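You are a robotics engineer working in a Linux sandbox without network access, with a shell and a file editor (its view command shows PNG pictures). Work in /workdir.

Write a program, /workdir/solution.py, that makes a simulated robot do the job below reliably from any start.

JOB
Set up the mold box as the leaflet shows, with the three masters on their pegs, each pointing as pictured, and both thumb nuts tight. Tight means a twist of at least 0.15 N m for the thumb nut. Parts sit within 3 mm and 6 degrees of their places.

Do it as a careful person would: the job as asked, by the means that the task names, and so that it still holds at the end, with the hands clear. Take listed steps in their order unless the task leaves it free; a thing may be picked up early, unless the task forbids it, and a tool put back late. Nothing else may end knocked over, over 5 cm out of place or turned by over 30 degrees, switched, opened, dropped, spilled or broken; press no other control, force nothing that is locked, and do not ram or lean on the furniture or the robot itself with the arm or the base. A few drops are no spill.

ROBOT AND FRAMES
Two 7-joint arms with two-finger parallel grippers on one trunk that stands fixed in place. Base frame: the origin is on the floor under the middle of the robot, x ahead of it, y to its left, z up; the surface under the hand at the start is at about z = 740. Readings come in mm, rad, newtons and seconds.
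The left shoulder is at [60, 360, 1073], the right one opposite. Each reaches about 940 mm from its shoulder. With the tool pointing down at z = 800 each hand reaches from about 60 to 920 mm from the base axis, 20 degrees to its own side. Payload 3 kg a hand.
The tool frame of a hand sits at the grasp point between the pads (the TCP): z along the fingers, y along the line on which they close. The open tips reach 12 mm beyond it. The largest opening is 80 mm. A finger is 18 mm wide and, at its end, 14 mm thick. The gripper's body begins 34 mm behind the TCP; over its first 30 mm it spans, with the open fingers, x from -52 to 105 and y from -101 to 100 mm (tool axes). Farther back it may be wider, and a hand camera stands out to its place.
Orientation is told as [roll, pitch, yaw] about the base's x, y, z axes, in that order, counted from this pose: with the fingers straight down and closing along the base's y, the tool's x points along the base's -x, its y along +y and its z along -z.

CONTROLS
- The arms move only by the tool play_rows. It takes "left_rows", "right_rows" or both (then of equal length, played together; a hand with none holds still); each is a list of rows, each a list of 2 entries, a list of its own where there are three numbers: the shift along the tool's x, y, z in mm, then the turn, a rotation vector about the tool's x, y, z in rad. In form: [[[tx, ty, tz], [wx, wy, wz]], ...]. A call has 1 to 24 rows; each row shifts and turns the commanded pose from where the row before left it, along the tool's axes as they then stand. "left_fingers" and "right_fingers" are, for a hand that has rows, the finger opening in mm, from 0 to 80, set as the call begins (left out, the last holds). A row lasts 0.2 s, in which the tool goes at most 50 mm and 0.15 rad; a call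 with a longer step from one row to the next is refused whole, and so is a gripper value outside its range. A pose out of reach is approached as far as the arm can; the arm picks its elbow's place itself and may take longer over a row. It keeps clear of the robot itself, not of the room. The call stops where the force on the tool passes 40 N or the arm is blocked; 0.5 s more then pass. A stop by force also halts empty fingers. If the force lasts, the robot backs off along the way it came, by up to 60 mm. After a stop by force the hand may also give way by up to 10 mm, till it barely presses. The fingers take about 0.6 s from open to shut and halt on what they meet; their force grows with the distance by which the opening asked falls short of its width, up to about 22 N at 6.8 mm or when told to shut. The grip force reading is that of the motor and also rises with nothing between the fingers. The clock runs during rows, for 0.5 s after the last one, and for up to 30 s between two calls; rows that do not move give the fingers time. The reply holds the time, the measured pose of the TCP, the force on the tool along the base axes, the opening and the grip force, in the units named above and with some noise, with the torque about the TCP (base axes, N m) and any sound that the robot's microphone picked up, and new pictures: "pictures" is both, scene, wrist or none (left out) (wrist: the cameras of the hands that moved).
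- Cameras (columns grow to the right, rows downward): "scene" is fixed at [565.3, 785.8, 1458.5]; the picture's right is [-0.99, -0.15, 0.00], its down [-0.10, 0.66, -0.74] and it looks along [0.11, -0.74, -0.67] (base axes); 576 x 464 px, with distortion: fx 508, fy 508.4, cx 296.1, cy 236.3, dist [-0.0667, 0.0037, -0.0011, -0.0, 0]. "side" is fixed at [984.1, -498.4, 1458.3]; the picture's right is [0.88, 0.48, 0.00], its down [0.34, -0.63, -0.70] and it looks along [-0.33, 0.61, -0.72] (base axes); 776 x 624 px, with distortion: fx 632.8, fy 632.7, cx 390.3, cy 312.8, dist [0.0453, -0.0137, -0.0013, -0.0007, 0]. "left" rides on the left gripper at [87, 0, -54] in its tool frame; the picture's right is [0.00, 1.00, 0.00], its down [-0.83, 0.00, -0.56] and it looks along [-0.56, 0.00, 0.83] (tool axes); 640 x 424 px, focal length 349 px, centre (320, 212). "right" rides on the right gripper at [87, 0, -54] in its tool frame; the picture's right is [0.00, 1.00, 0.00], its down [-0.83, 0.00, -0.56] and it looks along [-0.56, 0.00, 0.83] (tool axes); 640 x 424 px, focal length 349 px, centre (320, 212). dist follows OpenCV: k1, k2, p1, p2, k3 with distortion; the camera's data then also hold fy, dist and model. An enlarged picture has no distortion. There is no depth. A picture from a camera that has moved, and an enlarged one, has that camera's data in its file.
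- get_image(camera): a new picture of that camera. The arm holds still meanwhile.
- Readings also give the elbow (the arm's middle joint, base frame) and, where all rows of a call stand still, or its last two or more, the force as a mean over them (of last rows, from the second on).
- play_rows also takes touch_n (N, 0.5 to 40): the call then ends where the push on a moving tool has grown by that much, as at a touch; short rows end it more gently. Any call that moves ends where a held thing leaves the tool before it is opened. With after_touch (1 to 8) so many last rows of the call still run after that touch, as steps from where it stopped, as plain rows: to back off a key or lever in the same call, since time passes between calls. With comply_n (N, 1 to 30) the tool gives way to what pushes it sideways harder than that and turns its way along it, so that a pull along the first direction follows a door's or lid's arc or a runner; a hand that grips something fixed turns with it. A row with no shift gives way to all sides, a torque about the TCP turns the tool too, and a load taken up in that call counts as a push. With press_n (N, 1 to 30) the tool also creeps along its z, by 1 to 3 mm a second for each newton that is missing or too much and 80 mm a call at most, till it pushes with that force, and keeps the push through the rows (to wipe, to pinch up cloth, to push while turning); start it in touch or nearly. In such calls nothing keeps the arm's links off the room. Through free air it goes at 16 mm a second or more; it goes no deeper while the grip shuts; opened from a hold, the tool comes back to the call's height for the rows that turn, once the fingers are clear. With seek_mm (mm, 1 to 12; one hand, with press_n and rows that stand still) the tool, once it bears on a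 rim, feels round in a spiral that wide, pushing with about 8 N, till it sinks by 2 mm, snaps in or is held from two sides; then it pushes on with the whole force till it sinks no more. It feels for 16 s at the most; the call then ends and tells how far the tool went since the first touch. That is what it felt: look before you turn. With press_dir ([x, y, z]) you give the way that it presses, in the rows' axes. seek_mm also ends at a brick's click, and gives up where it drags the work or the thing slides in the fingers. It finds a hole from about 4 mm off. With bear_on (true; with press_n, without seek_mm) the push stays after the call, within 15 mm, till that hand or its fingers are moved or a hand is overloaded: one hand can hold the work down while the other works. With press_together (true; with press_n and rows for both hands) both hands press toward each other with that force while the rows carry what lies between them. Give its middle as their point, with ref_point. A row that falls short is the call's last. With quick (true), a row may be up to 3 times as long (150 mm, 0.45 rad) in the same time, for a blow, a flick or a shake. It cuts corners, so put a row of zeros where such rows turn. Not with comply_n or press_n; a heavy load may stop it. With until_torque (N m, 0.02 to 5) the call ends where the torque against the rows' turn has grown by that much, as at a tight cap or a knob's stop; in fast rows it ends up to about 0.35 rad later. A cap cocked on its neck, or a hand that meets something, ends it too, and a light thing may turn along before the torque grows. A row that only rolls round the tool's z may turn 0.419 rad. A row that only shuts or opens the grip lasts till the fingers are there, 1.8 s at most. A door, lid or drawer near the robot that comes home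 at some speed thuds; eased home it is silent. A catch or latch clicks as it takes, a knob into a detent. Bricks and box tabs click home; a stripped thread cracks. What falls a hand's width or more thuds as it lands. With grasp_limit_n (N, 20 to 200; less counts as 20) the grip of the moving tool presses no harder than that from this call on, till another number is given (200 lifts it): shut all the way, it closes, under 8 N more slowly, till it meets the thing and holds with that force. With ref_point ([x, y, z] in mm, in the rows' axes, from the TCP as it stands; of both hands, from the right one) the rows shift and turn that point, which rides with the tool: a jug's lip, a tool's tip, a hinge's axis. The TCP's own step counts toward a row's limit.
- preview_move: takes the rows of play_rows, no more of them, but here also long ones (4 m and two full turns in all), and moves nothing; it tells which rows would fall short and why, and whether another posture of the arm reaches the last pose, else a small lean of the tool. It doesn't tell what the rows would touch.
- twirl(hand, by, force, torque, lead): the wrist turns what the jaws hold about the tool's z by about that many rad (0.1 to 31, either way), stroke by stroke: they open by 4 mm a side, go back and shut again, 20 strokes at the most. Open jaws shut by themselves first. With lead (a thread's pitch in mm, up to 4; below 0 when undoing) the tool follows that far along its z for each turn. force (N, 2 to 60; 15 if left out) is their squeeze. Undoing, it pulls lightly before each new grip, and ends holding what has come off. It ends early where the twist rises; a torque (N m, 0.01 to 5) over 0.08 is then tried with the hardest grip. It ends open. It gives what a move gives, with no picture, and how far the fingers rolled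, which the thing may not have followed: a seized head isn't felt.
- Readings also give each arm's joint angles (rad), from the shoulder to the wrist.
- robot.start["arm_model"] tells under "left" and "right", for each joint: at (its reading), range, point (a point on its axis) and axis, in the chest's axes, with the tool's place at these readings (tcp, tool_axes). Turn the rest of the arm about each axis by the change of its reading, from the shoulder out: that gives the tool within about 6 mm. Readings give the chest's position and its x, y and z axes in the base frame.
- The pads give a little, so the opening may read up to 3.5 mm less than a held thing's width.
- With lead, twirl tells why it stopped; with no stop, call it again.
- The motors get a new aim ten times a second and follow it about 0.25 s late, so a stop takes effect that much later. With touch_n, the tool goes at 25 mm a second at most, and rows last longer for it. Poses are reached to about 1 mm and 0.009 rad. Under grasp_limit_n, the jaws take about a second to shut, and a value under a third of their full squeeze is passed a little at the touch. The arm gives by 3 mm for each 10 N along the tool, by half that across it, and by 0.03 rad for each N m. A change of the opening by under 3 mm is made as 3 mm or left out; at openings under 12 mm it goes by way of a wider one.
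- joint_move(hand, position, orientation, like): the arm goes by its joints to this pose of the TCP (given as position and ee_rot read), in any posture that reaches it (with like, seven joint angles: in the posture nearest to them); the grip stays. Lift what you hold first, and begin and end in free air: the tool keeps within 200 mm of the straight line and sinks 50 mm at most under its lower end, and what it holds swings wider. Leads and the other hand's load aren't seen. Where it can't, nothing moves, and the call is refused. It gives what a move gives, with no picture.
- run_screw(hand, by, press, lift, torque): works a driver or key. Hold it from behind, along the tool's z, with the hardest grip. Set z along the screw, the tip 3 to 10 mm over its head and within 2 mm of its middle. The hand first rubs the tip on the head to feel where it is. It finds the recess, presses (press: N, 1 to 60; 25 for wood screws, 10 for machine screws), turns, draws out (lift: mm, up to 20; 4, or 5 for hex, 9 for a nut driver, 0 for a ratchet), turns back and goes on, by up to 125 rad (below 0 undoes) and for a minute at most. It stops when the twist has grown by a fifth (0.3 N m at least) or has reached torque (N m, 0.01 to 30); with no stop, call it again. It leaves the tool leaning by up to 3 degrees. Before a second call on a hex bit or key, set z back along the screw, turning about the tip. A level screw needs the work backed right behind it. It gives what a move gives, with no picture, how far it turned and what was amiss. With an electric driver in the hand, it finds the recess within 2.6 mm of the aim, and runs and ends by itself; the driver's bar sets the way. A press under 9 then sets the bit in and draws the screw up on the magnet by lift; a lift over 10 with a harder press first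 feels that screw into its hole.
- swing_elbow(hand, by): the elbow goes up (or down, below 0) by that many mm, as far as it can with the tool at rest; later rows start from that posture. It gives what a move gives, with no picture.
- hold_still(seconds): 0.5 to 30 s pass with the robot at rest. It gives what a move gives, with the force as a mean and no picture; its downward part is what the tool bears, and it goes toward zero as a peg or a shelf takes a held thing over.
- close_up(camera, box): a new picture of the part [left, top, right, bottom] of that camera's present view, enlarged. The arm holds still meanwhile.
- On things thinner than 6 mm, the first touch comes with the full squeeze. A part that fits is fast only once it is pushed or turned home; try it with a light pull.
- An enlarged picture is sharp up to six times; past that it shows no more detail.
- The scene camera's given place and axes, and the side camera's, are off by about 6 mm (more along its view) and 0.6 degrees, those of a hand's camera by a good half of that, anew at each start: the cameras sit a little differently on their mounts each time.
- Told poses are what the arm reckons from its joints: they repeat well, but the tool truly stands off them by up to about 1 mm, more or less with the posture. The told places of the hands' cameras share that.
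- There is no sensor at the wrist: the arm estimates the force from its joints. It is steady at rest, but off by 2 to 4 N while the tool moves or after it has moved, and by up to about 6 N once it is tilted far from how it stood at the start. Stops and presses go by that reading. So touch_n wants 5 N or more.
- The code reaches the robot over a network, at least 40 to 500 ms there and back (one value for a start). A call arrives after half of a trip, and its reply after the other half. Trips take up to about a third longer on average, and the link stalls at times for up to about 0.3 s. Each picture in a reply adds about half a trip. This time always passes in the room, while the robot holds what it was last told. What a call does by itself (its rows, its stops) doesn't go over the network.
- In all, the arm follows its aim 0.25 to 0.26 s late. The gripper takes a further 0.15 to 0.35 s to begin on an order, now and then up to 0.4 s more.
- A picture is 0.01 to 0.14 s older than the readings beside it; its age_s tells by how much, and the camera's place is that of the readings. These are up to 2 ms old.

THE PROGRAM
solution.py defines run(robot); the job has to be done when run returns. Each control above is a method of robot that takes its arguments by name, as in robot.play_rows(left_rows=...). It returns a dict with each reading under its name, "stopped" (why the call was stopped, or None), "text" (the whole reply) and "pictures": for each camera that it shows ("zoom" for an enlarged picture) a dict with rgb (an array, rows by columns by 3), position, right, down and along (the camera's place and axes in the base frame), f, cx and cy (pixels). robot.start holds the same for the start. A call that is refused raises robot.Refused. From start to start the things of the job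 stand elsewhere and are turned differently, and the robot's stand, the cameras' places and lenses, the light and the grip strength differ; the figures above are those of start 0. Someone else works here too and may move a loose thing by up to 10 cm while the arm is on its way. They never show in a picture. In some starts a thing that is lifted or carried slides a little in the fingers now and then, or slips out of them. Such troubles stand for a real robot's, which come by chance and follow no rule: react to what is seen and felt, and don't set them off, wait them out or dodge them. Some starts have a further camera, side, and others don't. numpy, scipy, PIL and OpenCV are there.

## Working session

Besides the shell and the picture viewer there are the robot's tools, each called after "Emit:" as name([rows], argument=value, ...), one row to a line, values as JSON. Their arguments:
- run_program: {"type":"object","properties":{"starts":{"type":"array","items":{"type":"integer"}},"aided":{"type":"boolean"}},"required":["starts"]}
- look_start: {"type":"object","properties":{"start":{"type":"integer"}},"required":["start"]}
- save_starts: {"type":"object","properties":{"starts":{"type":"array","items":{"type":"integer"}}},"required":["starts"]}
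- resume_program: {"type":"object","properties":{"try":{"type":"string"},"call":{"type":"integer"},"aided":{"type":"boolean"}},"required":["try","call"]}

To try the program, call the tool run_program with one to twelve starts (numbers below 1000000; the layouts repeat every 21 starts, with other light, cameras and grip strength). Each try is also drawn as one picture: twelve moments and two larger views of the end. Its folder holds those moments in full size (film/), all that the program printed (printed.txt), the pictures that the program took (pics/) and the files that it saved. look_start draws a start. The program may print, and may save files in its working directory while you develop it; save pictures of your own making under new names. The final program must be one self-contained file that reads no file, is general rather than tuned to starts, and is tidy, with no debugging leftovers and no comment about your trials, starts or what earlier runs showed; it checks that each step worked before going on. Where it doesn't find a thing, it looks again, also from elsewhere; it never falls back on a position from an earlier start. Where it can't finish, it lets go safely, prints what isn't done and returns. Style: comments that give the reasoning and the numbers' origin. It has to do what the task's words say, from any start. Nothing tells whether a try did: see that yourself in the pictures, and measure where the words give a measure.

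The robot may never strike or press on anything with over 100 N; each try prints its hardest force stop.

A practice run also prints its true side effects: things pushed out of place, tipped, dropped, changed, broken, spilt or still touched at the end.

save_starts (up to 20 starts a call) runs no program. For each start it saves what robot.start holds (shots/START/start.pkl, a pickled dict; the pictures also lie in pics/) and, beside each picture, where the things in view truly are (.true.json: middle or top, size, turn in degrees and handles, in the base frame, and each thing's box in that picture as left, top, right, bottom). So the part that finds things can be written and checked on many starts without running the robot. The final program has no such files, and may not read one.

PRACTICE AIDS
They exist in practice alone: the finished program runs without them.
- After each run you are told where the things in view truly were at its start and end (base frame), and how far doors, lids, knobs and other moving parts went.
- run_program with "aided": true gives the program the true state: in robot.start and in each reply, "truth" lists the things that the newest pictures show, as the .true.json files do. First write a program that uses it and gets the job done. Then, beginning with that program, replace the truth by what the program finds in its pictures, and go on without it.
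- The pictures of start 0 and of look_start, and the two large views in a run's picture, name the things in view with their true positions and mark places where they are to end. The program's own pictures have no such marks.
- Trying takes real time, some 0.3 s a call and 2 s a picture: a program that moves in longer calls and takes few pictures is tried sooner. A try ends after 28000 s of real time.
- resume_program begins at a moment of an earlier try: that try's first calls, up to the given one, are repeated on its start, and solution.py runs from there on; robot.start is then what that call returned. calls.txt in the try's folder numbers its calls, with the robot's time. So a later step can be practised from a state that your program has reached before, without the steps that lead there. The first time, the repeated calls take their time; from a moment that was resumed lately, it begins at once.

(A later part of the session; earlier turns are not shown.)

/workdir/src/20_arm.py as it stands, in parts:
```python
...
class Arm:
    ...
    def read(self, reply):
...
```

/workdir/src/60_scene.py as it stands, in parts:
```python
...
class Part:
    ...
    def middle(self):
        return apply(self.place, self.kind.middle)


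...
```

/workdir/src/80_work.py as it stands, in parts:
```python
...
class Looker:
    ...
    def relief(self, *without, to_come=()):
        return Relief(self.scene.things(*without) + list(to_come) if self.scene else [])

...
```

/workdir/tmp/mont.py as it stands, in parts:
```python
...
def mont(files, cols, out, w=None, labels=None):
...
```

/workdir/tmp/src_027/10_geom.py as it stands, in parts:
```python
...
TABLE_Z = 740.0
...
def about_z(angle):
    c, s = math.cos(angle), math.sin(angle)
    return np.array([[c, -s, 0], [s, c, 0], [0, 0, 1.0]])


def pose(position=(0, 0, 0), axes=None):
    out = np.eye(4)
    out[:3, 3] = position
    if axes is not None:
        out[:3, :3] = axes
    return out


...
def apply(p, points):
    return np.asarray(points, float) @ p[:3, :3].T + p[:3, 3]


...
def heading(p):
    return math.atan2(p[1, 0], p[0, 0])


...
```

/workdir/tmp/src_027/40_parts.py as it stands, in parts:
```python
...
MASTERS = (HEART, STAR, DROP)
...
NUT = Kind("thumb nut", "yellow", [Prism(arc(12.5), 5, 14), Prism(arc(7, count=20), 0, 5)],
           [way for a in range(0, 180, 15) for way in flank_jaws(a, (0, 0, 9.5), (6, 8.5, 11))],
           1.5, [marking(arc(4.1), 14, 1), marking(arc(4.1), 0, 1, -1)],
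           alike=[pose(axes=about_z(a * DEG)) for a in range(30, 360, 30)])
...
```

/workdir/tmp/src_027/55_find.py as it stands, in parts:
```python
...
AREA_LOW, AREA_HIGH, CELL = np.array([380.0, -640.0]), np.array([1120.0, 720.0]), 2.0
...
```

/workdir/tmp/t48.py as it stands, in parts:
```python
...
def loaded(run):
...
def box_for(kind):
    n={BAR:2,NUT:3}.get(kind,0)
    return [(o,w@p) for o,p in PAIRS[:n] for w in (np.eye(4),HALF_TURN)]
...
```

```bash
cd /workdir && cat > tmp/t50.py <<'EOF'
import sys
argv=sys.argv; sys.argv=['x']
exec(open('/workdir/tmp/t48.py').read())
def log(*a): pass
def top(job,part=None,extra=(),S=0.75):
    rel=job.relief(); h=np.clip((rel.heights-TABLE_Z),0,120); im=cv2.applyColorMap((255*np.sqrt(h/120)).astype(np.uint8),cv2.COLORMAP_VIRIDIS)
    for arm in job.arms:
        for r in (785,885): cv2.circle(im,(int(arm.shoulder[1]-AREA_LOW[1]),int(arm.shoulder[0]-AREA_LOW[0])),r,(200,200,200),1)
    for pts,c in extra:
        for q in pts: cv2.circle(im,(int(q[1]-AREA_LOW[1]),int(q[0]-AREA_LOW[0])),1,c,-1)
    return cv2.resize(im[100:700,250:1100][::-1,::-1],None,fx=S,fy=S,interpolation=cv2.INTER_AREA)
RUN={int(r.split('start')[1][:-4])%21:r[len('/workdir/tmp/loose_'):-4] for r in glob.glob('/workdir/tmp/loose_*.pkl')}
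def case(L,name,x,y):
    job,sc=loaded(RUN[L]); every=list(sc.loose)
    part=min((p for p in every if p.kind.name.endswith(name)),key=lambda p:np.linalg.norm(p.middle[:2]-(x,y))); kind=part.kind
    sc.seated=box_for(kind); sc.loose=[p for p in every if kind in MASTERS or p.kind is NUT or p.kind is kind]
    part.place=pose((x,y,TABLE_Z-kind.corners[:,2].min()),about_z(heading(part.place)))
    return job,sc,part
CASES=[(9,'art',892,20),(9,'bar',919,-51),(0,'art',882,-14),(0,'nut',868,179),(0,'nut',859,27),(2,'art',909,-7),(2,'bar',937,129),(13,'bar',919,-187),(15,'nut',887,46),(16,'rop',879,-7),(16,'rop',911,-2),(5,'rop',948,-171)]
if argv[0].endswith('t50.py'):
    ims=[]
    for c in CASES:
        job,sc,part=case(*c); ims.append(top(job,extra=[(apply(part.place,part.kind.points),(0,0,255))],S=0.6))
    mont(ims,3,'/workdir/tmp/m1.png',None,[str(c) for c in CASES])
EOF
python tmp/t50.py; for f in runs/02[1-7]*/log.txt; do awk -v f=$f '/locate/{loc=$0} /TROUBLE.*(missed|not where|met some)/{t=$0; l=loc; want=1} want&&/patch/{print substr(f,6,12), substr(t,1,60); print "      ", substr(l,1,95); print "      ", substr($0,1,110); want=0}' $f; done | head -90
```

```text
021_start104 [70] TROUBLE the star is not where it was 
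       [70]   locate star [14, 15] 0.49 0.45/169 (832.5 149.9 739.9 | 0.0 -0.0 -169.2) 
       [79]   patch star [810. 100. 752.] 0.90 0.78 ('(811.8 97.8 740.0 | -0.0 -0.0 44.0)', np.float32(0.75956655))
021_start104 [412] TROUBLE the clamp bar is not where it was 
       [412]   locate clamp bar [72, 73] 0.62 0.40/271 (685.2 -109.6 753.0 | -0.0 -0.0 -105.6) 
       [463]   patch clamp bar [638. 220. 752.] 0.56 0.28 ('(629.0 170.9 784.7 | 123.0 93.5 -24.0)', np.float32(0.399
021_start105 [874] TROUBLE the fingers met something on their way to the 
       [863]   locate thumb nut [99, 100] 0.90 0.61/116 (878.7 80.5 740.1 | 0.0 0.0 122.4) 
       [885]   patch thumb nut [877.  82. 752.] 0.99 0.73 ('(879.1 80.9 740.1 | -0.0 0.0 -40.2)', np.float32(0.961339
021_start105 [909] TROUBLE the fingers met something on their way to the 
       [898]   locate thumb nut [104, 105] 0.90 0.70/116 (878.8 80.7 740.1 | -0.0 0.0 -36.2) 
       [920]   patch thumb nut [877.  82. 752.] 0.99 0.76 ('(879.1 80.8 740.1 | 0.0 0.0 163.9)', np.float32(0.9624613
021_start105 [946] TROUBLE the fingers met something on their way to the 
       [934]   locate thumb nut [109, 110] 0.87 0.62/116 (878.8 80.6 740.1 | 0.0 0.0 119.5) 
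       [957]   patch thumb nut [877.  82. 752.] 0.99 0.75 ('(879.2 80.8 739.9 | -0.0 0.0 156.9)', np.float32(0.956038
021_start105 [982] TROUBLE the fingers met something on their way to the 
       [970]   locate thumb nut [114, 115] 0.84 0.62/116 (878.7 80.7 740.0 | -0.0 0.0 19.7) 
       [993]   patch thumb nut [877.  82. 752.] 1.00 0.74 ('(879.1 80.6 739.9 | -0.0 -0.0 -39.0)', np.float32(0.96732
021_start105 [1018] TROUBLE the fingers met something on their way to the
       [1007]   locate thumb nut [119, 120] 0.91 0.68/134 (878.9 81.0 740.0 | -0.0 -0.0 -34.9) 
       [1029]   patch thumb nut [877.  81. 752.] 0.99 0.72 ('(879.2 80.6 739.9 | -0.0 -0.0 -129.9)', np.float32(0.964
023_start109 [222] TROUBLE the drop is not where it was 
       [222]   locate drop [33, 34] 0.55 0.57/134 (749.8 -274.5 740.0 | -0.0 0.0 87.6) 
       [231]   patch drop [ 672. -254.  752.] 0.97 0.84 ('(672.8 -253.2 740.0 | 0.0 0.0 83.3)', np.float32(0.9171122)
023_start111 [110] TROUBLE the star is not where it was 
       [110]   locate star [14, 15] 0.48 0.52/178 (812.6 170.8 740.0 | -0.0 0.0 34.4) 
       [120]   patch star [865. 191. 752.] 0.94 0.75 ('(868.5 190.8 740.2 | -0.0 -0.0 105.7)', np.float32(0.78542167)
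023_start117 [252] TROUBLE the heart is not where it was 
       [252]   locate heart [31, 32] 0.53 0.34/166 (559.3 89.3 740.0 | -0.0 0.0 0.7) 
       [262]   patch heart [548. 144. 752.] 0.95 0.70 ('(548.5 147.8 740.9 | -0.0 0.0 -0.0)', np.float32(0.90782875))
025_start125 [92] TROUBLE the star is not where it was 
       [92]   locate star [14, 15] 0.46 0.48/185 (832.2 149.5 740.0 | 0.0 0.0 118.8) 
       [103]   patch star [862. 202. 752.] 0.92 0.75 ('(864.9 202.0 740.2 | -0.0 -0.0 114.7)', np.float32(0.7842862))
026_start141 [105] TROUBLE the fingers missed the star 
       [92]   locate star [14, 15] 0.87 0.73/168 (850.0 -309.6 739.5 | 0.0 -0.0 105.9) 
       [114]   patch star [ 874. -367.  752.] 0.90 0.70 ('(877.1 -368.4 739.6 | -0.0 0.0 175.1)', np.float32(0.723925
026_start146 [144] TROUBLE the fingers missed the heart 
       [133]   locate heart [22, 23] 0.99 0.83/167 (483.7 -87.0 740.6 | 0.0 0.0 10.5) 
       [160]   patch heart [521. -12. 752.] 0.99 0.78 ('(522.2 -6.5 739.9 | 0.0 -0.0 20.3)', np.float32(0.90561086))
026_start147 [95] TROUBLE the fingers missed the thumb nut 
       [84]   locate thumb nut [14, 15] 0.93 0.71/104 (879.0 80.4 740.1 | -0.0 0.0 33.2) 
       [105]   patch thumb nut [872.  18. 752.] 0.99 0.80 ('(874.5 16.5 739.8 | 0.0 -0.0 62.9)', np.float32(0.9304490
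026_start149 [96] TROUBLE the fingers missed the clamp bar 
       [83]   locate clamp bar [14, 15] 1.00 0.93/279 (899.9 194.9 744.1 | -0.0 -0.0 90.0) 
       [104]   patch clamp bar [731. 136. 752.] -0.07 0.35 ('(720.6 149.0 756.8 | 22.5 -17.2 -19.1)', np.float32(0.24
026_start153 [101] TROUBLE the fingers missed the star 
       [91]   locate star [14, 15] 0.88 0.74/176 (813.1 170.3 740.3 | 0.0 -0.0 -109.2) 
       [110]   patch star [884. 139. 752.] 0.91 0.77 ('(887.1 138.6 740.1 | -0.0 -0.0 34.2)', np.float32(0.7361461))
026_start167 [561] TROUBLE the fingers missed the clamp bar 
       [545]   locate clamp bar [74, 75, 76] 0.65 0.25/413 (688.5 -109.1 758.4 | 33.6 -38.4 -101.3) 
       [575]   patch clamp bar [ 437. -187.  752.] 0.00 0.00 
027_start133 [512] TROUBLE the fingers missed the clamp bar 
       [497]   locate clamp bar [69, 70] 0.88 0.91/277 (592.3 -222.5 744.3 | 0.0 0.0 -76.2) 
       [527]   patch clamp bar [ 599. -146.  752.] 0.98 0.83 ('(601.3 -144.2 745.0 | -0.0 -0.0 -75.9)', np.float32(0.
027_start136 [105] TROUBLE the fingers missed the star 
       [93]   locate star [14, 15] 0.89 0.74/177 (727.6 -315.4 741.2 | 0.0 0.0 -147.4) 
       [116]   patch star [ 652. -346.  752.] 0.86 0.68 ('(652.1 -347.1 740.5 | -0.0 0.0 1.0)', np.float32(0.70148814
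027_start140 [147] TROUBLE the fingers met something on their way to the 
       [136]   locate star [22, 23] 0.91 0.76/179 (663.8 198.9 740.4 | -0.0 0.0 169.5) 
       [156]   patch star [619. 171. 752.] 0.91 0.58 ('(620.4 170.8 739.8 | -0.0 -0.0 27.3)', np.float32(0.7620176))
027_start142 [586] TROUBLE the fingers met something on their way to the 
       [575]   locate clamp bar [87, 88] 0.90 0.82/276 (562.9 -4.6 744.0 | -0.0 0.0 -85.4) 
       [601]   patch clamp bar [616. 318. 752.] 0.19 0.21 ('(528.6 207.1 780.1 | 51.8 69.3 31.4)', np.float32(0.13387
027_start145 [179] TROUBLE the fingers missed the heart 
       [168]   locate heart [25, 26] 0.98 0.84/168 (524.8 -101.7 740.5 | -0.0 0.0 -55.2) 
       [196]   patch heart [ 572. -161.  752.] 0.98 0.80 ('(577.2 -157.7 739.8 | 0.0 -0.0 -52.7)', np.float32(0.94966
027_start168 [570] TROUBLE the fingers missed the clamp bar 
       [557]   locate clamp bar [82, 83] 0.81 0.85/271 (760.8 -147.1 756.1 | -9.7 -20.1 127.8) 
       [581]   patch clamp bar [ 714. -104.  752.] 1.00 0.94 ('(713.0 -104.2 752.6 | -0.0 0.0 132.5)', np.float32(0.9
027_start170 [97] TROUBLE the fingers missed the clamp bar 
       [85]   locate clamp bar [14, 15] 0.98 0.92/279 (898.7 195.3 744.2 | 0.0 -0.0 90.1) 
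       [105]   patch clamp bar [702. 329. 752.] 0.55 0.21 ('(669.2 327.3 760.1 | -125.8 -3.1 5.5)', np.float32(0.3009
```

View /workdir/tmp/m1.png

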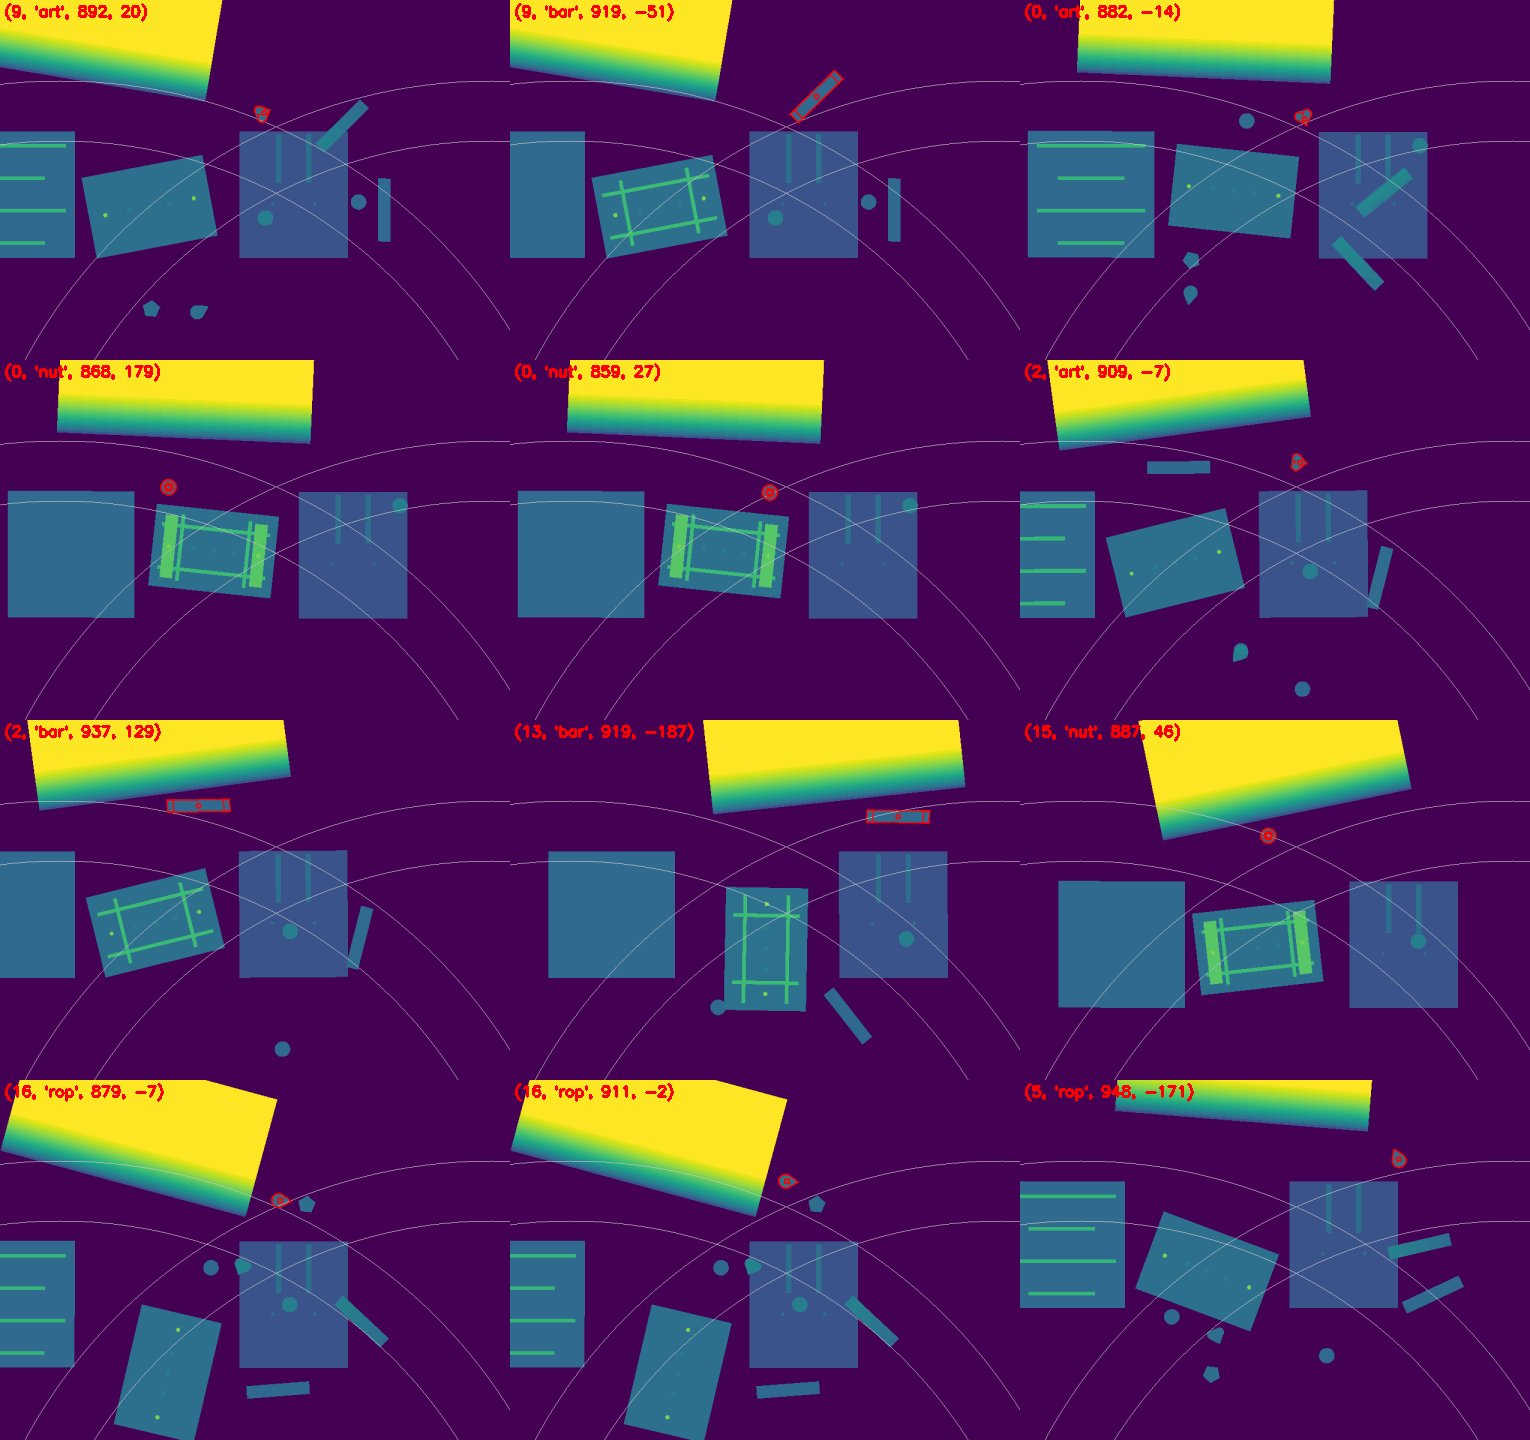

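```bash
cd /workdir && wc -l src/*.py && cat src/70_plan.py
```

```text
    10 src/01_head.py
    37 src/05_dbg.py
    94 src/10_geom.py
   233 src/20_arm.py
   129 src/30_shape.py
   217 src/40_parts.py
    55 src/45_colour.py
   125 src/50_fit.py
   217 src/55_find.py
   286 src/60_scene.py
   319 src/70_plan.py
   249 src/80_work.py
   237 src/85_job.py
   397 src/88_job.py
  2605 total
# ---------------------------------------------------------------------------
# Planning: what the hand would touch, and which grips work at both ends
# ---------------------------------------------------------------------------


# The hand as boxes in the tool's frame, from the brief and from the other hand's pictures:
# ranges of x, |y| and z, and 1 where y counts from half the opening.
HAND_BOXES = np.array([
    (-9, 9, 0, 14.2, -13, 12, 1), (-10, 10, 7, 20, -21, -13, 1), (-10.5, 10.5, 11, 26, -33, -21, 1),  # finger
    (-20, 20, 0, 101, -65, -33, 0), (-30, 30, 0, 101, -100, -65, 0),  # body
    (-52, -28, 0, 17, -80, -45, 0),  # plug
    (74, 110, 0, 15, -80, -47, 0), (30, 74, 0, 8, -80, -68, 0),  # camera and its stalk
    (-55, 55, 0, 55, -135, -100, 0), (-90, 90, 0, 90, -200, -135, 0)], np.float32)  # wrist


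def hand_points():
    """Points on the boxes' fronts and sides for shut fingers, and the side to which opening moves each."""
    rows = []
    for x0, x1, y0, y1, z0, z1, finger in HAND_BOXES:
        gap = 4 if z1 > 0 else 6 if z1 > -50 else 15 if z1 > -90 else 30
        xs, ys, zs = (np.linspace(a, b, 1 + math.ceil(abs(b - a) / step))
                      for a, b, step in ((x0, x1, gap), (y0, y1, gap), (z1, z0, max(gap, 8))))
        rows += [(x, side * y, z, side * finger) for side in (1, -1) for x in xs for y in ys for z in zs
                 if z == z1 or x in (x0, x1) or y == y1 or (finger and y == y0)]
    rows = np.array(rows, np.float32)
    return rows[:, :3], rows[:, 3]


HAND, HAND_SIDES = hand_points()
# The underside of the wrist's housing, about the middle of joint 6.
WRIST_UNDERSIDE = at_height(np.mgrid[-45:46:18, -45:46:18].reshape(2, -1).T, -55)


def hand_at(tool, opening):
    return apply(tool, HAND + np.outer(HAND_SIDES, (0, opening / 2, 0)))


def hand_gap(tools, openings, points):
    """For each tool pose, how near its hand comes to any of the points."""
    tools = np.reshape(tools, (-1, 4, 4)).astype(np.float32)
    x, y, z = np.moveaxis((points.astype(np.float32) - tools[:, None, :3, 3]) @ tools[:, :3, :3], -1, 0)
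    gaps = []
    for x0, x1, y0, y1, z0, z1, finger in HAND_BOXES:
        out = np.abs(y) - finger * np.reshape(openings, (-1, 1)).astype(np.float32) / 2
        gaps.append(np.max([x0 - x, x - x1, y0 - out, out - y1, z0 - z, z - z1], 0).min(1))
    return np.min(gaps, 0)


class Relief:
    """The height of whatever stands at each square millimetre of the work area."""

    def __init__(self, things):
        self.heights = np.full((AREA_HIGH - AREA_LOW).astype(int), TABLE_Z, np.float32)
        slabs = []
        for shape, place in things:
            if shape is LEAFLET:
                slabs += [apply(place, at_height(rectangle(-211, 211, v, 200), 5 + (v + 4) * 1.73))
                          for v in range(-2, 150, 4)]
            elif not isinstance(shape, Kind):
                slabs += [apply(place, prism.corners) for prism in shape.prisms]
        layers = [(slab[:, 2].max(), slab) for slab in slabs]
        for shape, place in things:
            if isinstance(shape, Kind):
                # A part may lie aslant, so it is drawn as contours 2 mm apart.
                points = apply(place, shape.points)
                layers += [(z, points[points[:, 2] > z - 2.1])
                           for z in np.arange(points[:, 2].max(), points[:, 2].min(), -2)]
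        for z, points in sorted(layers, key=lambda layer: layer[0]):
            fill(self.heights, (points[:, :2] - AREA_LOW)[:, ::-1], float(z))
        self.widened = {}

    def under(self, points, margin):
        """The greatest height within `margin` mm of each point."""
        if margin not in self.widened:
            disc = cv2.getStructuringElement(cv2.MORPH_ELLIPSE, (2 * margin + 1,) * 2)
            self.widened[margin] = cv2.dilate(self.heights, disc)
        cells = np.clip(points[..., :2] - AREA_LOW + 0.5, 0, AREA_HIGH - AREA_LOW - 1).astype(int)
        return self.widened[margin][cells[..., 0], cells[..., 1]]

    def headroom(self, tools, openings, margin, load=None):
        """For each tool pose, how far hand and load could sink before they touch."""
        tools = np.reshape(tools, (-1, 4, 4)).astype(np.float32)
        points, sides = HAND, HAND_SIDES
        if load is not None:
            points, sides = np.r_[points, load], np.r_[sides, np.zeros(len(load))]
        spread = np.reshape(openings, (-1, 1, 1)) / 2 * sides[:, None] * tools[:, None, :3, 1]
        points = points @ tools[:, :3, :3].transpose(0, 2, 1) + tools[:, None, :3, 3] + spread
        return np.min(points[..., 2] - self.under(points, margin), 1)


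def at_rest(kind, result, views, relief, others):
    """The fit made to agree with what the part lies on.

    Nearly level over one flat top, it lies flat on that. Else it has at least to touch
    something, and a pose that floats or is sunk in loses support.
    """
    place = result.place
    axis = np.argmax(np.abs(place[2, :3]))
    up = place[:3, axis] * np.sign(place[2, axis])
    if apply(place, kind.corners)[:, 2].min() < TABLE_Z - 10:
        return Fit(place)
    if kind in WALLS and axis == 2:
        return result  # upright, it is in a slot
    middle = apply(place, kind.middle)
    flat = pose(middle, swing(up, (0, 0, 1))) @ shifted(place, -middle)
    points = apply(flat, kind.points)
    ground = relief.under(points, 0)
    if up[2] > math.cos(14 * DEG) and np.ptp(ground) < 1 and (axis == 2 or kind in WALLS + (BAR,)):
        flat = raised(flat, ground.max() - points[:, 2].min())
        level = carried_over(stiffness((3, 3, 0.3), (0.05, 0.05, 8)), pose(axes=flat[:3, :3]))
        return fit(kind, flat, views, level, (2, 1), others)
    points = apply(place, kind.points)
    sunk = np.percentile(relief.under(points, 0) - points[:, 2], 90)
    afloat = np.min(points[:, 2] - relief.under(points, 2))
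    return Fit(raised(place, np.clip(sunk, 0, 2)),
               result.support - 0.04 * np.clip(max(sunk, afloat) - 1.5, 0, 5), result.detail, result.count)


def reach_cost(arm, tools):
    """Infinite out of reach. It rises near full stretch and the wrist's stops, across the
    body, and round the poses at which this arm has failed before."""
    stretch, twist, bend, _ = arm.posture(tools)
    twist = np.minimum(twist - arm.twist_range[0], arm.twist_range[1] - twist)
    across = np.maximum(0, -arm.side * tools[..., 1, 3] - 50)
    cost = (np.maximum(0, 35 - stretch) / 25 + np.maximum(0, 0.7 - twist) * 2
            + np.maximum(0, 0.05 - bend) * 6 + across / 150)
    for failed in arm.shunned:
        alike = np.sum(tools[..., :3, :3] * failed[:3, :3], (-2, -1)) > 1 + 2 * math.cos(20 * DEG)
        cost = cost + 3 * (alike & (np.linalg.norm(tools[..., :2, 3] - failed[:2, 3], axis=-1) < 35))
    return np.where((stretch > 8) & (twist > 0.1) & (bend > -0.25), cost, np.inf)


def pose_cost(arm, relief, tools, widths, spares):
    """The cost of having the hand at each pose round a part, and the opening to use.

    The fingers get the first of the `spares` (mm beyond the part's width) that has room.
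    """
    cost = reach_cost(arm, tools) + np.where(tools[:, 2, 2] < -0.6, 0, np.inf)
    best, openings = np.full(len(tools), np.inf), np.zeros(len(tools))
    some = np.flatnonzero(np.isfinite(cost))
    wrists = arm.posture(tools[some])[3][:, None] + WRIST_UNDERSIDE
    some = some[np.all(wrists[..., 2] > relief.under(wrists, 10), 1)]
    some = some[relief.headroom(tools[some], widths[some], 1) > -0.5] if len(some) else some
    for k, spare in enumerate(spares if len(some) else ()):
        # Under 12 mm the gripper would go by way of a wider opening.
        opening = np.clip(widths[some] + spare, 13, 80)
        tight, easy = (relief.headroom(tools[some], opening, margin) for margin in (1, 4))
        # The arm yields 3 mm to 10 N, so half a millimetre too deep is only a light touch.
        here = cost[some] + 0.4 * k + np.select([easy > 2.5, easy > 0.9, tight > 0.9, tight > -0.5],
                                                [0, 0.4, 1.5, 3], np.inf)
        openings[some] = np.where(here < best[some], opening, openings[some])
        best[some] = np.minimum(best[some], here)
    return best, openings


def seating_cost(arm, relief, kind, grips, widths, targets):
    """For each grip: the least cost of setting the part at a target, which one, and the opening."""
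    # A nut is started by turning it about the tool's axis, so that has to be the nut's.
    apt = (grips[:, 2, 2] < -math.cos(4 * DEG)) | (kind is not NUT)
    costs, openings = np.full((2, len(targets), len(grips)), np.inf)
    for k, target in enumerate(targets if apt.any() else ()):
        costs[k, apt], openings[k, apt] = pose_cost(arm, relief, target @ grips[apt], widths[apt], (12, 7))
        if kind is NUT:  # the wrist needs room for that half turn
            costs[k, apt] += np.maximum(0, arm.twist_range[0] + 3.5 - arm.posture(target @ grips[apt])[1])
    which, every = np.argmin(costs, 0), np.arange(len(grips))
    return costs[which, every], which, openings[which, every]


def askew(kind):
    """Turns away from a true grip, with their cost, that bring a far part within reach.

    The closing pads swing a part round on the table. Rolled, they hold it cocked, which
    a nut's narrow rim bears only a little.
    """
    rolls = (0, -5, 5, -11, 11) if kind in WALLS else (0, -7, 7) if kind is NUT else (0, -7, 7, -15, 15)
    yaws = (0, -15, 15, -30, 30) if kind is BAR else (0, -10, 10, -20, 20) if kind in MASTERS else (0,)
    return [(roll * DEG, yaw * DEG, 1.5 * bool(roll or yaw) + abs(roll) / 8 + abs(yaw) / 20)
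            for roll in rolls for yaw in yaws]


Grasp = collections.namedtuple("Grasp", "cost arm part grip width tool opening")


def grasps(arm, relief, part, holds, skews=((0, 0, 0),), later=0.0):
    """The ways in which the arm can take the part by these holds; `later` is what each will cost after."""
    (grips, widths, own_costs), found = holds, []
    for roll, yaw, extra in skews:
        tools = part.place @ grips
        # The fingertips stay where they are: a wall that they drew aside would wedge in its slot.
        pivots = tools[:, :3] @ (0, 0, 9, 1)
        rolls = Rotation.from_rotvec(roll * unit(np.cross(tools[:, :3, 1], (0, 0, 1)))).as_matrix()
        changes = about_z(yaw) @ rolls
        tools[:, :3, 3] = pivots + np.einsum("kij,kj->ki", changes, tools[:, :3, 3] - pivots)
        tools[:, :3, :3] = changes @ tools[:, :3, :3]
        costs, openings = pose_cost(arm, relief, tools, widths / math.cos(yaw) + 30 * math.tan(abs(yaw)), (20, 13, 8))
        costs += own_costs + later + extra
        found += [Grasp(costs[k], arm, part, grips[k], widths[k], tools[k], openings[k])
                  for k in np.flatnonzero(np.isfinite(costs))]
    return found


def rough_holds(part):
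    """Holds from above at any angle, for a fallen part that none of its own fits where it lies.
    They only serve to get it out into the open; the narrowest and deepest are the steadiest."""
    kind, length = part.kind, np.ptp(part.kind.corners[:, 0])
    centres = apply(part.place, [kind.middle + (k * length, 0, 0)
                                 for k in ((0, -0.2, 0.2, -0.4, 0.4) if length > 50 else (0,))])
    ways = [(inverse(part.place) @ pose(centre + (0, 0, up), tool_axes(yaw * DEG, lean * DEG)), up / 8 + abs(lean) / 24)
            for centre in centres for up in range(0, 25, 4)
            for yaw in range(0, 360, 12) for lean in (0, 20, -20, -32, -42)]
    grips, costs = (np.array(column) for column in zip(*ways))
    deep = [np.any((np.abs(x) < 6) & (z < 7)) for x, _, z in (apply(inverse(grip), kind.points).T for grip in grips)]
    grips, widths, costs = kind.centred(grips[deep], costs[deep])
    free = (widths > 4.5) & (widths < 62) & (hand_gap(grips, widths + 4, kind.points) > 1)
    return grips[free], widths[free], (costs + widths / 6)[free]


def viewpoint(arm, relief, point, yaw, distance, opening=80, load=None):
    """A tool pose, as near to this yaw and distance as can be, whose camera looks at the point."""
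    tools, costs = [], []
    for off in np.arange(-180, 180, 15) * DEG:
        for lean in np.arange(-36, 25, 12) * DEG:
            axes = tool_axes(yaw + off, lean)
            camera = pose(axes=axes) @ CAMERA_NOMINAL
            for farther in (0, 40, 90, 160, 260):
                tools.append(pose(point - (distance + farther) * camera[:3, 2] - camera[:3, 3], axes))
                costs.append(2 * abs(off) + 2 * abs(lean) + farther / 60)
    tools = np.array(tools)
    costs = costs + reach_cost(arm, tools)
    # Nearer than 330 mm to the trunk's axis the arm is in its own way.
    costs[tools[:, 0, 3] < 330] = np.inf
    for k in np.argsort(costs):
        if np.isfinite(costs[k]) and relief.headroom(tools[k], opening, 8, load)[0] > 20:
            return tools[k]
    return None


def shared_grips(kind, grip, width, costs, count):
    """Of the kind's grips with finite costs, the cheapest that a second hand can take
    while a first has this one: their indices, and their costs with the room counted in."""
    first = [hand_at(grip @ pose((0, 0, -back)), width + spare) for back, spare in ((0, 0), (0, 12), (20, 12))]
    obstacles, found = np.concatenate(first + [kind.points[::2]]), []
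    order = np.argsort(costs)[:np.sum(np.isfinite(costs))]
    for some in np.array_split(order, 1 + len(order) // 60):
        gaps = hand_gap(kind.grips[some], kind.widths[some], first[0]) if len(some) else []
        for k, gap in zip(some, gaps):
            if gap > 2.5:
                coming = np.array([kind.grips[k] @ pose((0, 0, -back)) for back in (0, 20, 45)])
                gap = min(gap, hand_gap(coming, kind.widths[k] + 14, obstacles).min())
                if gap > 2.5:
                    found.append((costs[k] + 6 / gap, k))
        if len(found) >= count:
            break
    return sorted(found)[:count]


def meeting(giver, taker, relief, kind, grips):
    """The cost and pose of the best way to hold the part in the air between the two hands,
    each of which comes from its own side and not from below."""
    places = np.tile(np.eye(4), (len(ATTITUDES), 1, 1))
    places[:, :3, :3], places[:, :3, 3] = ATTITUDES, (560, 0, 930) - ATTITUDES @ kind.middle
    costs = 0
    for arm, grip in zip((giver, taker), grips):
        tools = places @ grip
        ahead, outward, up = tools[:, 0, 2], arm.side * tools[:, 1, 2], tools[:, 2, 2]
        costs = costs + reach_cost(arm, tools) + 2 * outward + 3 * up + 2 * np.maximum(0, -ahead)
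        costs[(up > 0.15) | (outward > 0.3)] = np.inf
    for k in np.argsort(costs)[:20]:
        if relief.headroom(places[k] @ np.array(grips), 60, 10, None).min() > 10:
            return costs[k], places[k]
    return np.inf, None


def strokes(arm, relief, part, grips):
    """Ways to push the part along with the end of a clamp bar in one of these grips, as (cost, the
    bar's first pose, the tool's, the shift). The cost is how far off and hemmed in the part ends."""
    points, runs, found = apply(part.place, part.kind.points), np.arange(0, 121, 6), []
    floor, (half_length, half_width, _) = points[:, 2].min(), BAR.corners.max(0)
    for angle, side in ((angle, side) for angle in np.arange(0, 360, 8) * DEG for side in (1, -1)):
        way, axes = about_z(angle)[:, 0], about_z(angle + side * math.pi / 2)
        # The bar lies square to the push and 7 mm behind the part. Its tip is 12 mm past where
        # they will meet, and its feet clear the table by 1.5 mm.
        rear = points[np.argmin(points @ way)]
        past = np.clip((part.middle - rear) @ axes[:, 0], 0, 15) + 12
        start = pose((*rear[:2], floor + 6) + (past - half_length) * axes[:, 0] - (half_width + 7) * way, axes)
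        tools = np.concatenate([start @ alike @ grips for alike in BAR.alike])
        costs = pose_cost(arm, relief, tools, np.full(len(tools), 2 * half_width), (0,))[0]
        tool, shifts = tools[np.argmin(costs)], np.outer(runs, way)
        if not np.isfinite(costs.min()) or hand_gap(tool, 2 * half_width, points)[0] < 4:
            continue
        moved = np.array([shifted(tool, shift) for shift in shifts])
        swept = np.r_[points, apply(start, BAR.points)] + shifts[:, None]
        free = np.cumprod((relief.under(swept, 1).max(1) < floor + 1) & np.isfinite(reach_cost(arm, moved))
                          & (relief.headroom(moved, 2 * half_width, 3) > 0))
        # Fingers need 25 mm beside a part, and a hand that leans out needs room in front of it.
        ends = part.middle + shifts
        near = ends - 60 * unit((ends - arm.shoulder) * (1, 1, 0))
        scores = (np.linalg.norm((ends - arm.shoulder)[:, :2], axis=1) + 0.1 * runs + 3 * costs.min()
                  + np.maximum(0, relief.under(points + shifts[:, None], 25).max(1) - floor)
                  + np.maximum(0, relief.under(near, 50) - floor) + np.where(free & (runs > 20), 0, np.inf))
        k = np.argmin(scores)
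        found += [(scores[k], start, tool, shifts[k])] * int(np.isfinite(scores[k]))
    return found


def dragged(base, stud, way, length):
    """The base's poses, 4 mm apart, as the stud at this x is pulled along a line.

    It swings in behind the stud: friction acts as on a mass with a radius of gyration of 65 mm."""
    poses = []
    for _ in range(round(length / 4)):
        lever = stud * base[:3, 0]
        point = base[:3, 3] + lever + 4 * way
        axes = about_z(4 * np.cross(lever, way)[2] / (65 ** 2 + stud ** 2)) @ base[:3, :3]
        base = pose(point - stud * axes[:, 0], axes)
        poses.append(base)
    return np.array(poses)
```

```bash
cd /workdir && cat src/80_work.py
```

```text
# ---------------------------------------------------------------------------
# Moving about and looking
# ---------------------------------------------------------------------------


def yaw_of(tool):
    return heading(tool[:3, :3] @ DOWN)


def bearing(arm, point):
    return math.atan2(*(point[:2] - arm.shoulder[:2])[::-1])


def load_points(arm):
    return arm.load and apply(arm.load.place, arm.load.kind.points[::3])


def fingers_of(arm):
    return [(Shape(finger_prisms(arm.opening), 30), arm.at)]


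class Looker:
    """Moves the hands clear of all that is known, and keeps that knowledge up to date."""

    def __init__(self, robot):
        self.robot, self.scene = robot, None
        self.arms = [Arm(robot, "left"), Arm(robot, "right")]

    def other(self, arm):
        return self.arms[arm is self.arms[0]]

    def nearest_arm(self, point):
        return min(self.arms, key=lambda arm: np.linalg.norm(point - arm.shoulder))

    def relief(self, *without, to_come=()):
        return Relief(self.scene.things(*without) + list(to_come) if self.scene else [])

    def check(self, arm, stop):
        """Raises Trouble if a move was stopped or the fingers have shut on nothing."""
        if arm.load and arm.opening < 2:
            self.lose(arm)
        if stop:
            raise Trouble(f"the {arm.name} arm stopped: {stop}")

    def lose(self, arm):
        load, arm.load = arm.load, None
        self.scene.last_seen[load.kind] = apply(arm.at, load.middle) * (1, 1, 0) + (0, 0, BASE_TOP)
        raise Trouble(f"the {load.kind.name} slipped out of the fingers")

    def travel(self, arm, goal, fingers=None):
        """Takes the hand to the goal; an arm whose posture has drifted first sets that right."""
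        arm.raise_elbow()
        if arm.drift > 1.1:
            self.park(arm)
        self.check(arm, arm.play(self.route(arm, goal, fingers), fingers))
        log("   at", arm.name, arm.joints)  #DBG

    def route(self, arm, goal, fingers=None):
        """Poses straight to the goal if there is room, else up, across and down."""
        relief, ends = self.relief(), [arm.aim, goal]
        while True:
            way = np.array(ends[:1] + arm.path(*ends, 7))
            room = relief.headroom(way, max(arm.opening, fingers or 0), 10, load_points(arm)).min()
            level = min(end[2, 3] for end in ends) + 10
            if room > 12 or level > 1100:
                break
            ends = [raised(end, max(0, level - end[2, 3])) for end in ends]
        poses, last = [], arm.aim
        for end, step in zip(ends + [goal], (20, 20 if arm.load else 45, 20)):
            if apart(last, end) > (0, 1e-3):
                poses += arm.path(last, end, step) + [end]  # the pause keeps the corner sharp
                last = end
        return poses

    def use(self, arm):
        """Takes the other hand out of this one's way."""
        self.park(self.other(arm))

    def park(self, arm):
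        """Takes the hand up and aside, where it has the room to get back its posture of rest."""
        position = [380, 400 * arm.side, 1070]
        home = pose(position, DOWN)
        if apart(arm.at, home)[0] < 20:
            return
        arm.raise_elbow()
        stop = arm.play(self.route(arm, home))
        if stop:  # a move by the joints may sink 50 mm
            arm.move(raised(arm.aim, max(0, 980 - arm.aim[2, 3])))
        if (stop or arm.drift > 0.3) and arm.unwind(position):
            stop = None
        self.check(arm, stop)

    def look_at(self, arm, point, yaw, distance, fingers=None):
        """A picture with the point in its middle."""
        self.use(arm)
        tool = viewpoint(arm, self.relief(), point, yaw, distance, load=load_points(arm))
        if tool is None:
            raise Trouble(f"the {arm.name} arm has no view of {np.round(point)}")
        self.travel(arm, tool, fingers)
        return arm.picture()

    def overview(self, arm, shift=0):
        """Four pictures from 340 mm up, which cover this arm's half of the table."""
        self.use(arm)
        views = []
        for x, y, lean in ((520, 330, 0.15), (680, 330, 0), (680, 100, 0), (520, 100, 0.15)):
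            self.travel(arm, pose((x - shift, arm.side * (y + 2 * shift), 1080), tool_axes(0, lean)))
            views.append(arm.picture())
        return views

    def survey(self):
        """Finds the base, calibrates the cameras on it, and finds all the rest."""
        views = []
        for arm in self.arms:
            own = self.overview(arm)
            arm.table = commonest_colour(own)
            for view in own:
                view.table = arm.table
            views += own
        base = find_base(views)
        close = [self.look_at(arm, base[:3, 3], bearing(arm, base[:3, 3]) + off, 250)
                 for arm in self.arms[::-1] for off in (-0.9, 0.9)]
        base = calibrate(self.arms, views + close, base)
        log("base", fmt(base), versus(BASE, base, close[-1]), [fmt(a.mount, a.told_mount) for a in self.arms])  #DBG
        self.scene = Scene(views, base)
        self.scene.update(views, FAMILIES[:4])
        log("loose", [p.kind.name[:7] for p in self.scene.loose])  #DBG

    def read_leaflet(self):
        """The masters' seats, from a close view of the leaflet's drawing."""
        drawing = self.scene.leaflet @ DRAWING
        point, facing = drawing[:3, 3], math.atan2(-drawing[1, 2], -drawing[0, 2])
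        near = self.nearest_arm(point)
        for arm, off, distance in ((near, 0, 260), (self.other(near), 0, 300), (near, 0.4, 200), (near, -0.4, 200)):
            try:
                self.look_at(arm, point, facing + off, distance)
                return read_drawing(arm.close_up(point, 60), self.scene.leaflet)
            except Trouble as trouble:
                print(f"Looking again: {trouble}")
        self.survey()
        raise Trouble("the leaflet can't be read")

    def track_base(self, arm, view):
        """Refits the base in this view. Its height is left a little free, as the arm's
        own reckoning is off by up to a millimetre in a way that changes with its posture."""
        scene, box = self.scene, self.scene.box()
        others = [(part.kind, part.place) for part in scene.loose]
        others += [(arm.load.kind, view.tool @ arm.load.place)] if arm.load else []

        def refit(start):
            flat = pose((*start[:2, 3], BASE_TOP), about_z(heading(start)))
            return fit(box, start, [view], stiffness((4, 4, 1), (0.2, 0.2, 2)), (5, 2, 1, 0.6), others, flat)

        result = refit(scene.base)
        if result.support < 0.87:
            wider = max((refit(scene.base @ way) for way in ROUND_ABOUT), key=lambda result: result.support)
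            log("  base wider %.2f -> %.2f" % (result.support, wider.support))  #DBG
            result = wider if wider.support > result.support + 0.05 else result
        log("  base", view.number, "%.2f/%d" % (result.support, result.count), fmt(result.place, scene.base), versus(BASE, result.place, view))  #DBG
        note("base", view, place=result.place)  #DBG
        if result.support < 0.68 or result.count < 40:
            scene.base_lost = True
            raise Trouble("the base is not where it was")
        scene.base = result.place

    def find_base_again(self, arm):
        """Finds a base that has been moved; it is taken to have turned by less than a quarter."""
        scene, old = self.scene, self.scene.base
        views = [self.look_at(arm, old[:3, 3], bearing(arm, old[:3, 3]) + off, 380) for off in (-0.9, 0, 0.9)]
        within = (np.linalg.norm(GRID - old[:2, 3], axis=2) < 260) & (GRID[..., 0] > scene.table_edge)
        new = find_base(views, scene.box(), within)
        scene.base = min((new, new @ HALF_TURN), key=lambda place: apart(place, old)[1])
        log("  base again", fmt(scene.base, old))  #DBG
        try:
            for view in views:
                self.track_base(arm, view)
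        except Trouble:
            scene.base = old
            raise
        scene.base_lost = False

    def track_load(self, arm, view, fresh=False):
        """Refits the held part in this view.

        One camera hardly tells nearer from higher. But a part just gripped is still at its
        old height, and later it can only slide down and swing between the pads.
        """
        load, others = arm.load, self.scene.things()
        # A frame at the TCP with y along the closing line and z as nearly down as can be.
        plumb = pose(axes=turn((0, math.atan2(-view.tool[2, 0], -view.tool[2, 2]), 0)))

        def refit(start, mm, degrees, reaches):
            prior = carried_over(stiffness(mm, degrees), inverse(plumb) @ start)
            return fit(load.kind, view.tool @ start, [view], prior, reaches, others)

        if fresh:
            result = refit(load.place, (1.2, 0.7, 0.4), (2, 2, 5), (2.5, 1.2, 0.7))
        else:
            result = refit(load.place, (0.2, 0.3, 1), (0.7, 1.5, 0.7), (2, 1, 0.7))
        if result.score < 0.9 or result.support < 0.75:
            if fresh:
                slips = [pose((x, 0, 0), about_z(a * DEG)) for x in (0, -4, 4) for a in (0, -14, 14)]
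            else:
                slips = [pose((0, 0, z), turn((0, a * DEG, 0))) for z in (0, 3, 7) for a in range(-40, 41, 8)]
            # After a grip askew it may stay cocked between the fingertips, or snap into line.
            slips += [pose((0, 0, 9), turn((a * DEG, 0, 0))) @ pose((0, 0, -9)) for a in (-15, -8, 8, 15)]
            wider = max((refit(plumb @ slip @ inverse(plumb) @ load.place, (1.5, 0.7, 2), (3, 5, 5), (4, 2, 1, 0.7))
                         for slip in slips), key=lambda result: result.score)
            log("  wider %.2f -> %.2f" % (result.score, wider.score))  #DBG
            result = wider if wider.score > result.score + 0.12 else result
        if fresh and load.kind is NUT:  # seen from this near, it is plain which way up it is
            turned = overturned(NUT, inverse(view.tool) @ result.place)
            result = max([result] + [refit(pose((0, 0, z)) @ turned, 1.5, 2, (2.5, 1.2, 0.7)) for z in (0, -3, 3)],
                         key=lambda result: nut_merit(result, [view]))
        place = inverse(view.tool) @ result.place
        log("  load", view.number, "%.2f %.2f/%d" % (result.support, result.detail, result.count), fmt(place, load.place), "w", arm.opening, versus(load.kind, result.place, view))  #DBG
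        note("load", view, kind=load.kind.name, place=result.place)  #DBG
        if result.support < 0.4:
            raise Trouble(f"the {load.kind.name} isn't in the fingers as it should be")
        load.place = place

    def locate(self, part, views):
        """Refits a loose part in close views."""
        kind = part.kind
        result = identify([kind], part.middle, views, self.scene.things(part), part.place)[1]
        log("  locate", kind.name, [v.number for v in views], "%.2f %.2f/%d" % (result.support, result.detail, result.count), fmt(result.place), versus(kind, result.place, views[-1]))  #DBG
        for v in views: note("locate", v, kind=kind.name, place=result.place)  #DBG
        if result.support < 0.65 or not self.scene.plausible(kind, result.place, views, part):
            self.scene.forget(part)
            raise Trouble(f"the {kind.name} is not where it was")
        # The star's socket is taken to be where it was before.
        part.place = min((result.place @ t for t in kind.looks[:max(1, len(kind.looks) // 2)]),
                         key=lambda place: apart(place, part.place)[1])
        part.score = result.score

    def search(self, kind):
        """Looks for a missing part: round where it was last seen, then over the whole table."""
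        scene, family = self.scene, next(kinds for kinds in FAMILIES if kind in kinds)
        point = scene.last_seen.pop(kind, None)
        if point is not None:
            arm = self.nearest_arm(point)
            views = [self.look_at(arm, point, bearing(arm, point) + off, 330, 80) for off in (-0.9, 0, 0.9)]
            scene.update(views, [family])
        # A part in plain view scores 1.1 or more.
        for shift, least in ((0, 1), (40, 0)):
            if scene.missing(kind, least) > 0:
                scene.update([view for arm in self.arms for view in self.overview(arm, shift)], [family])
```

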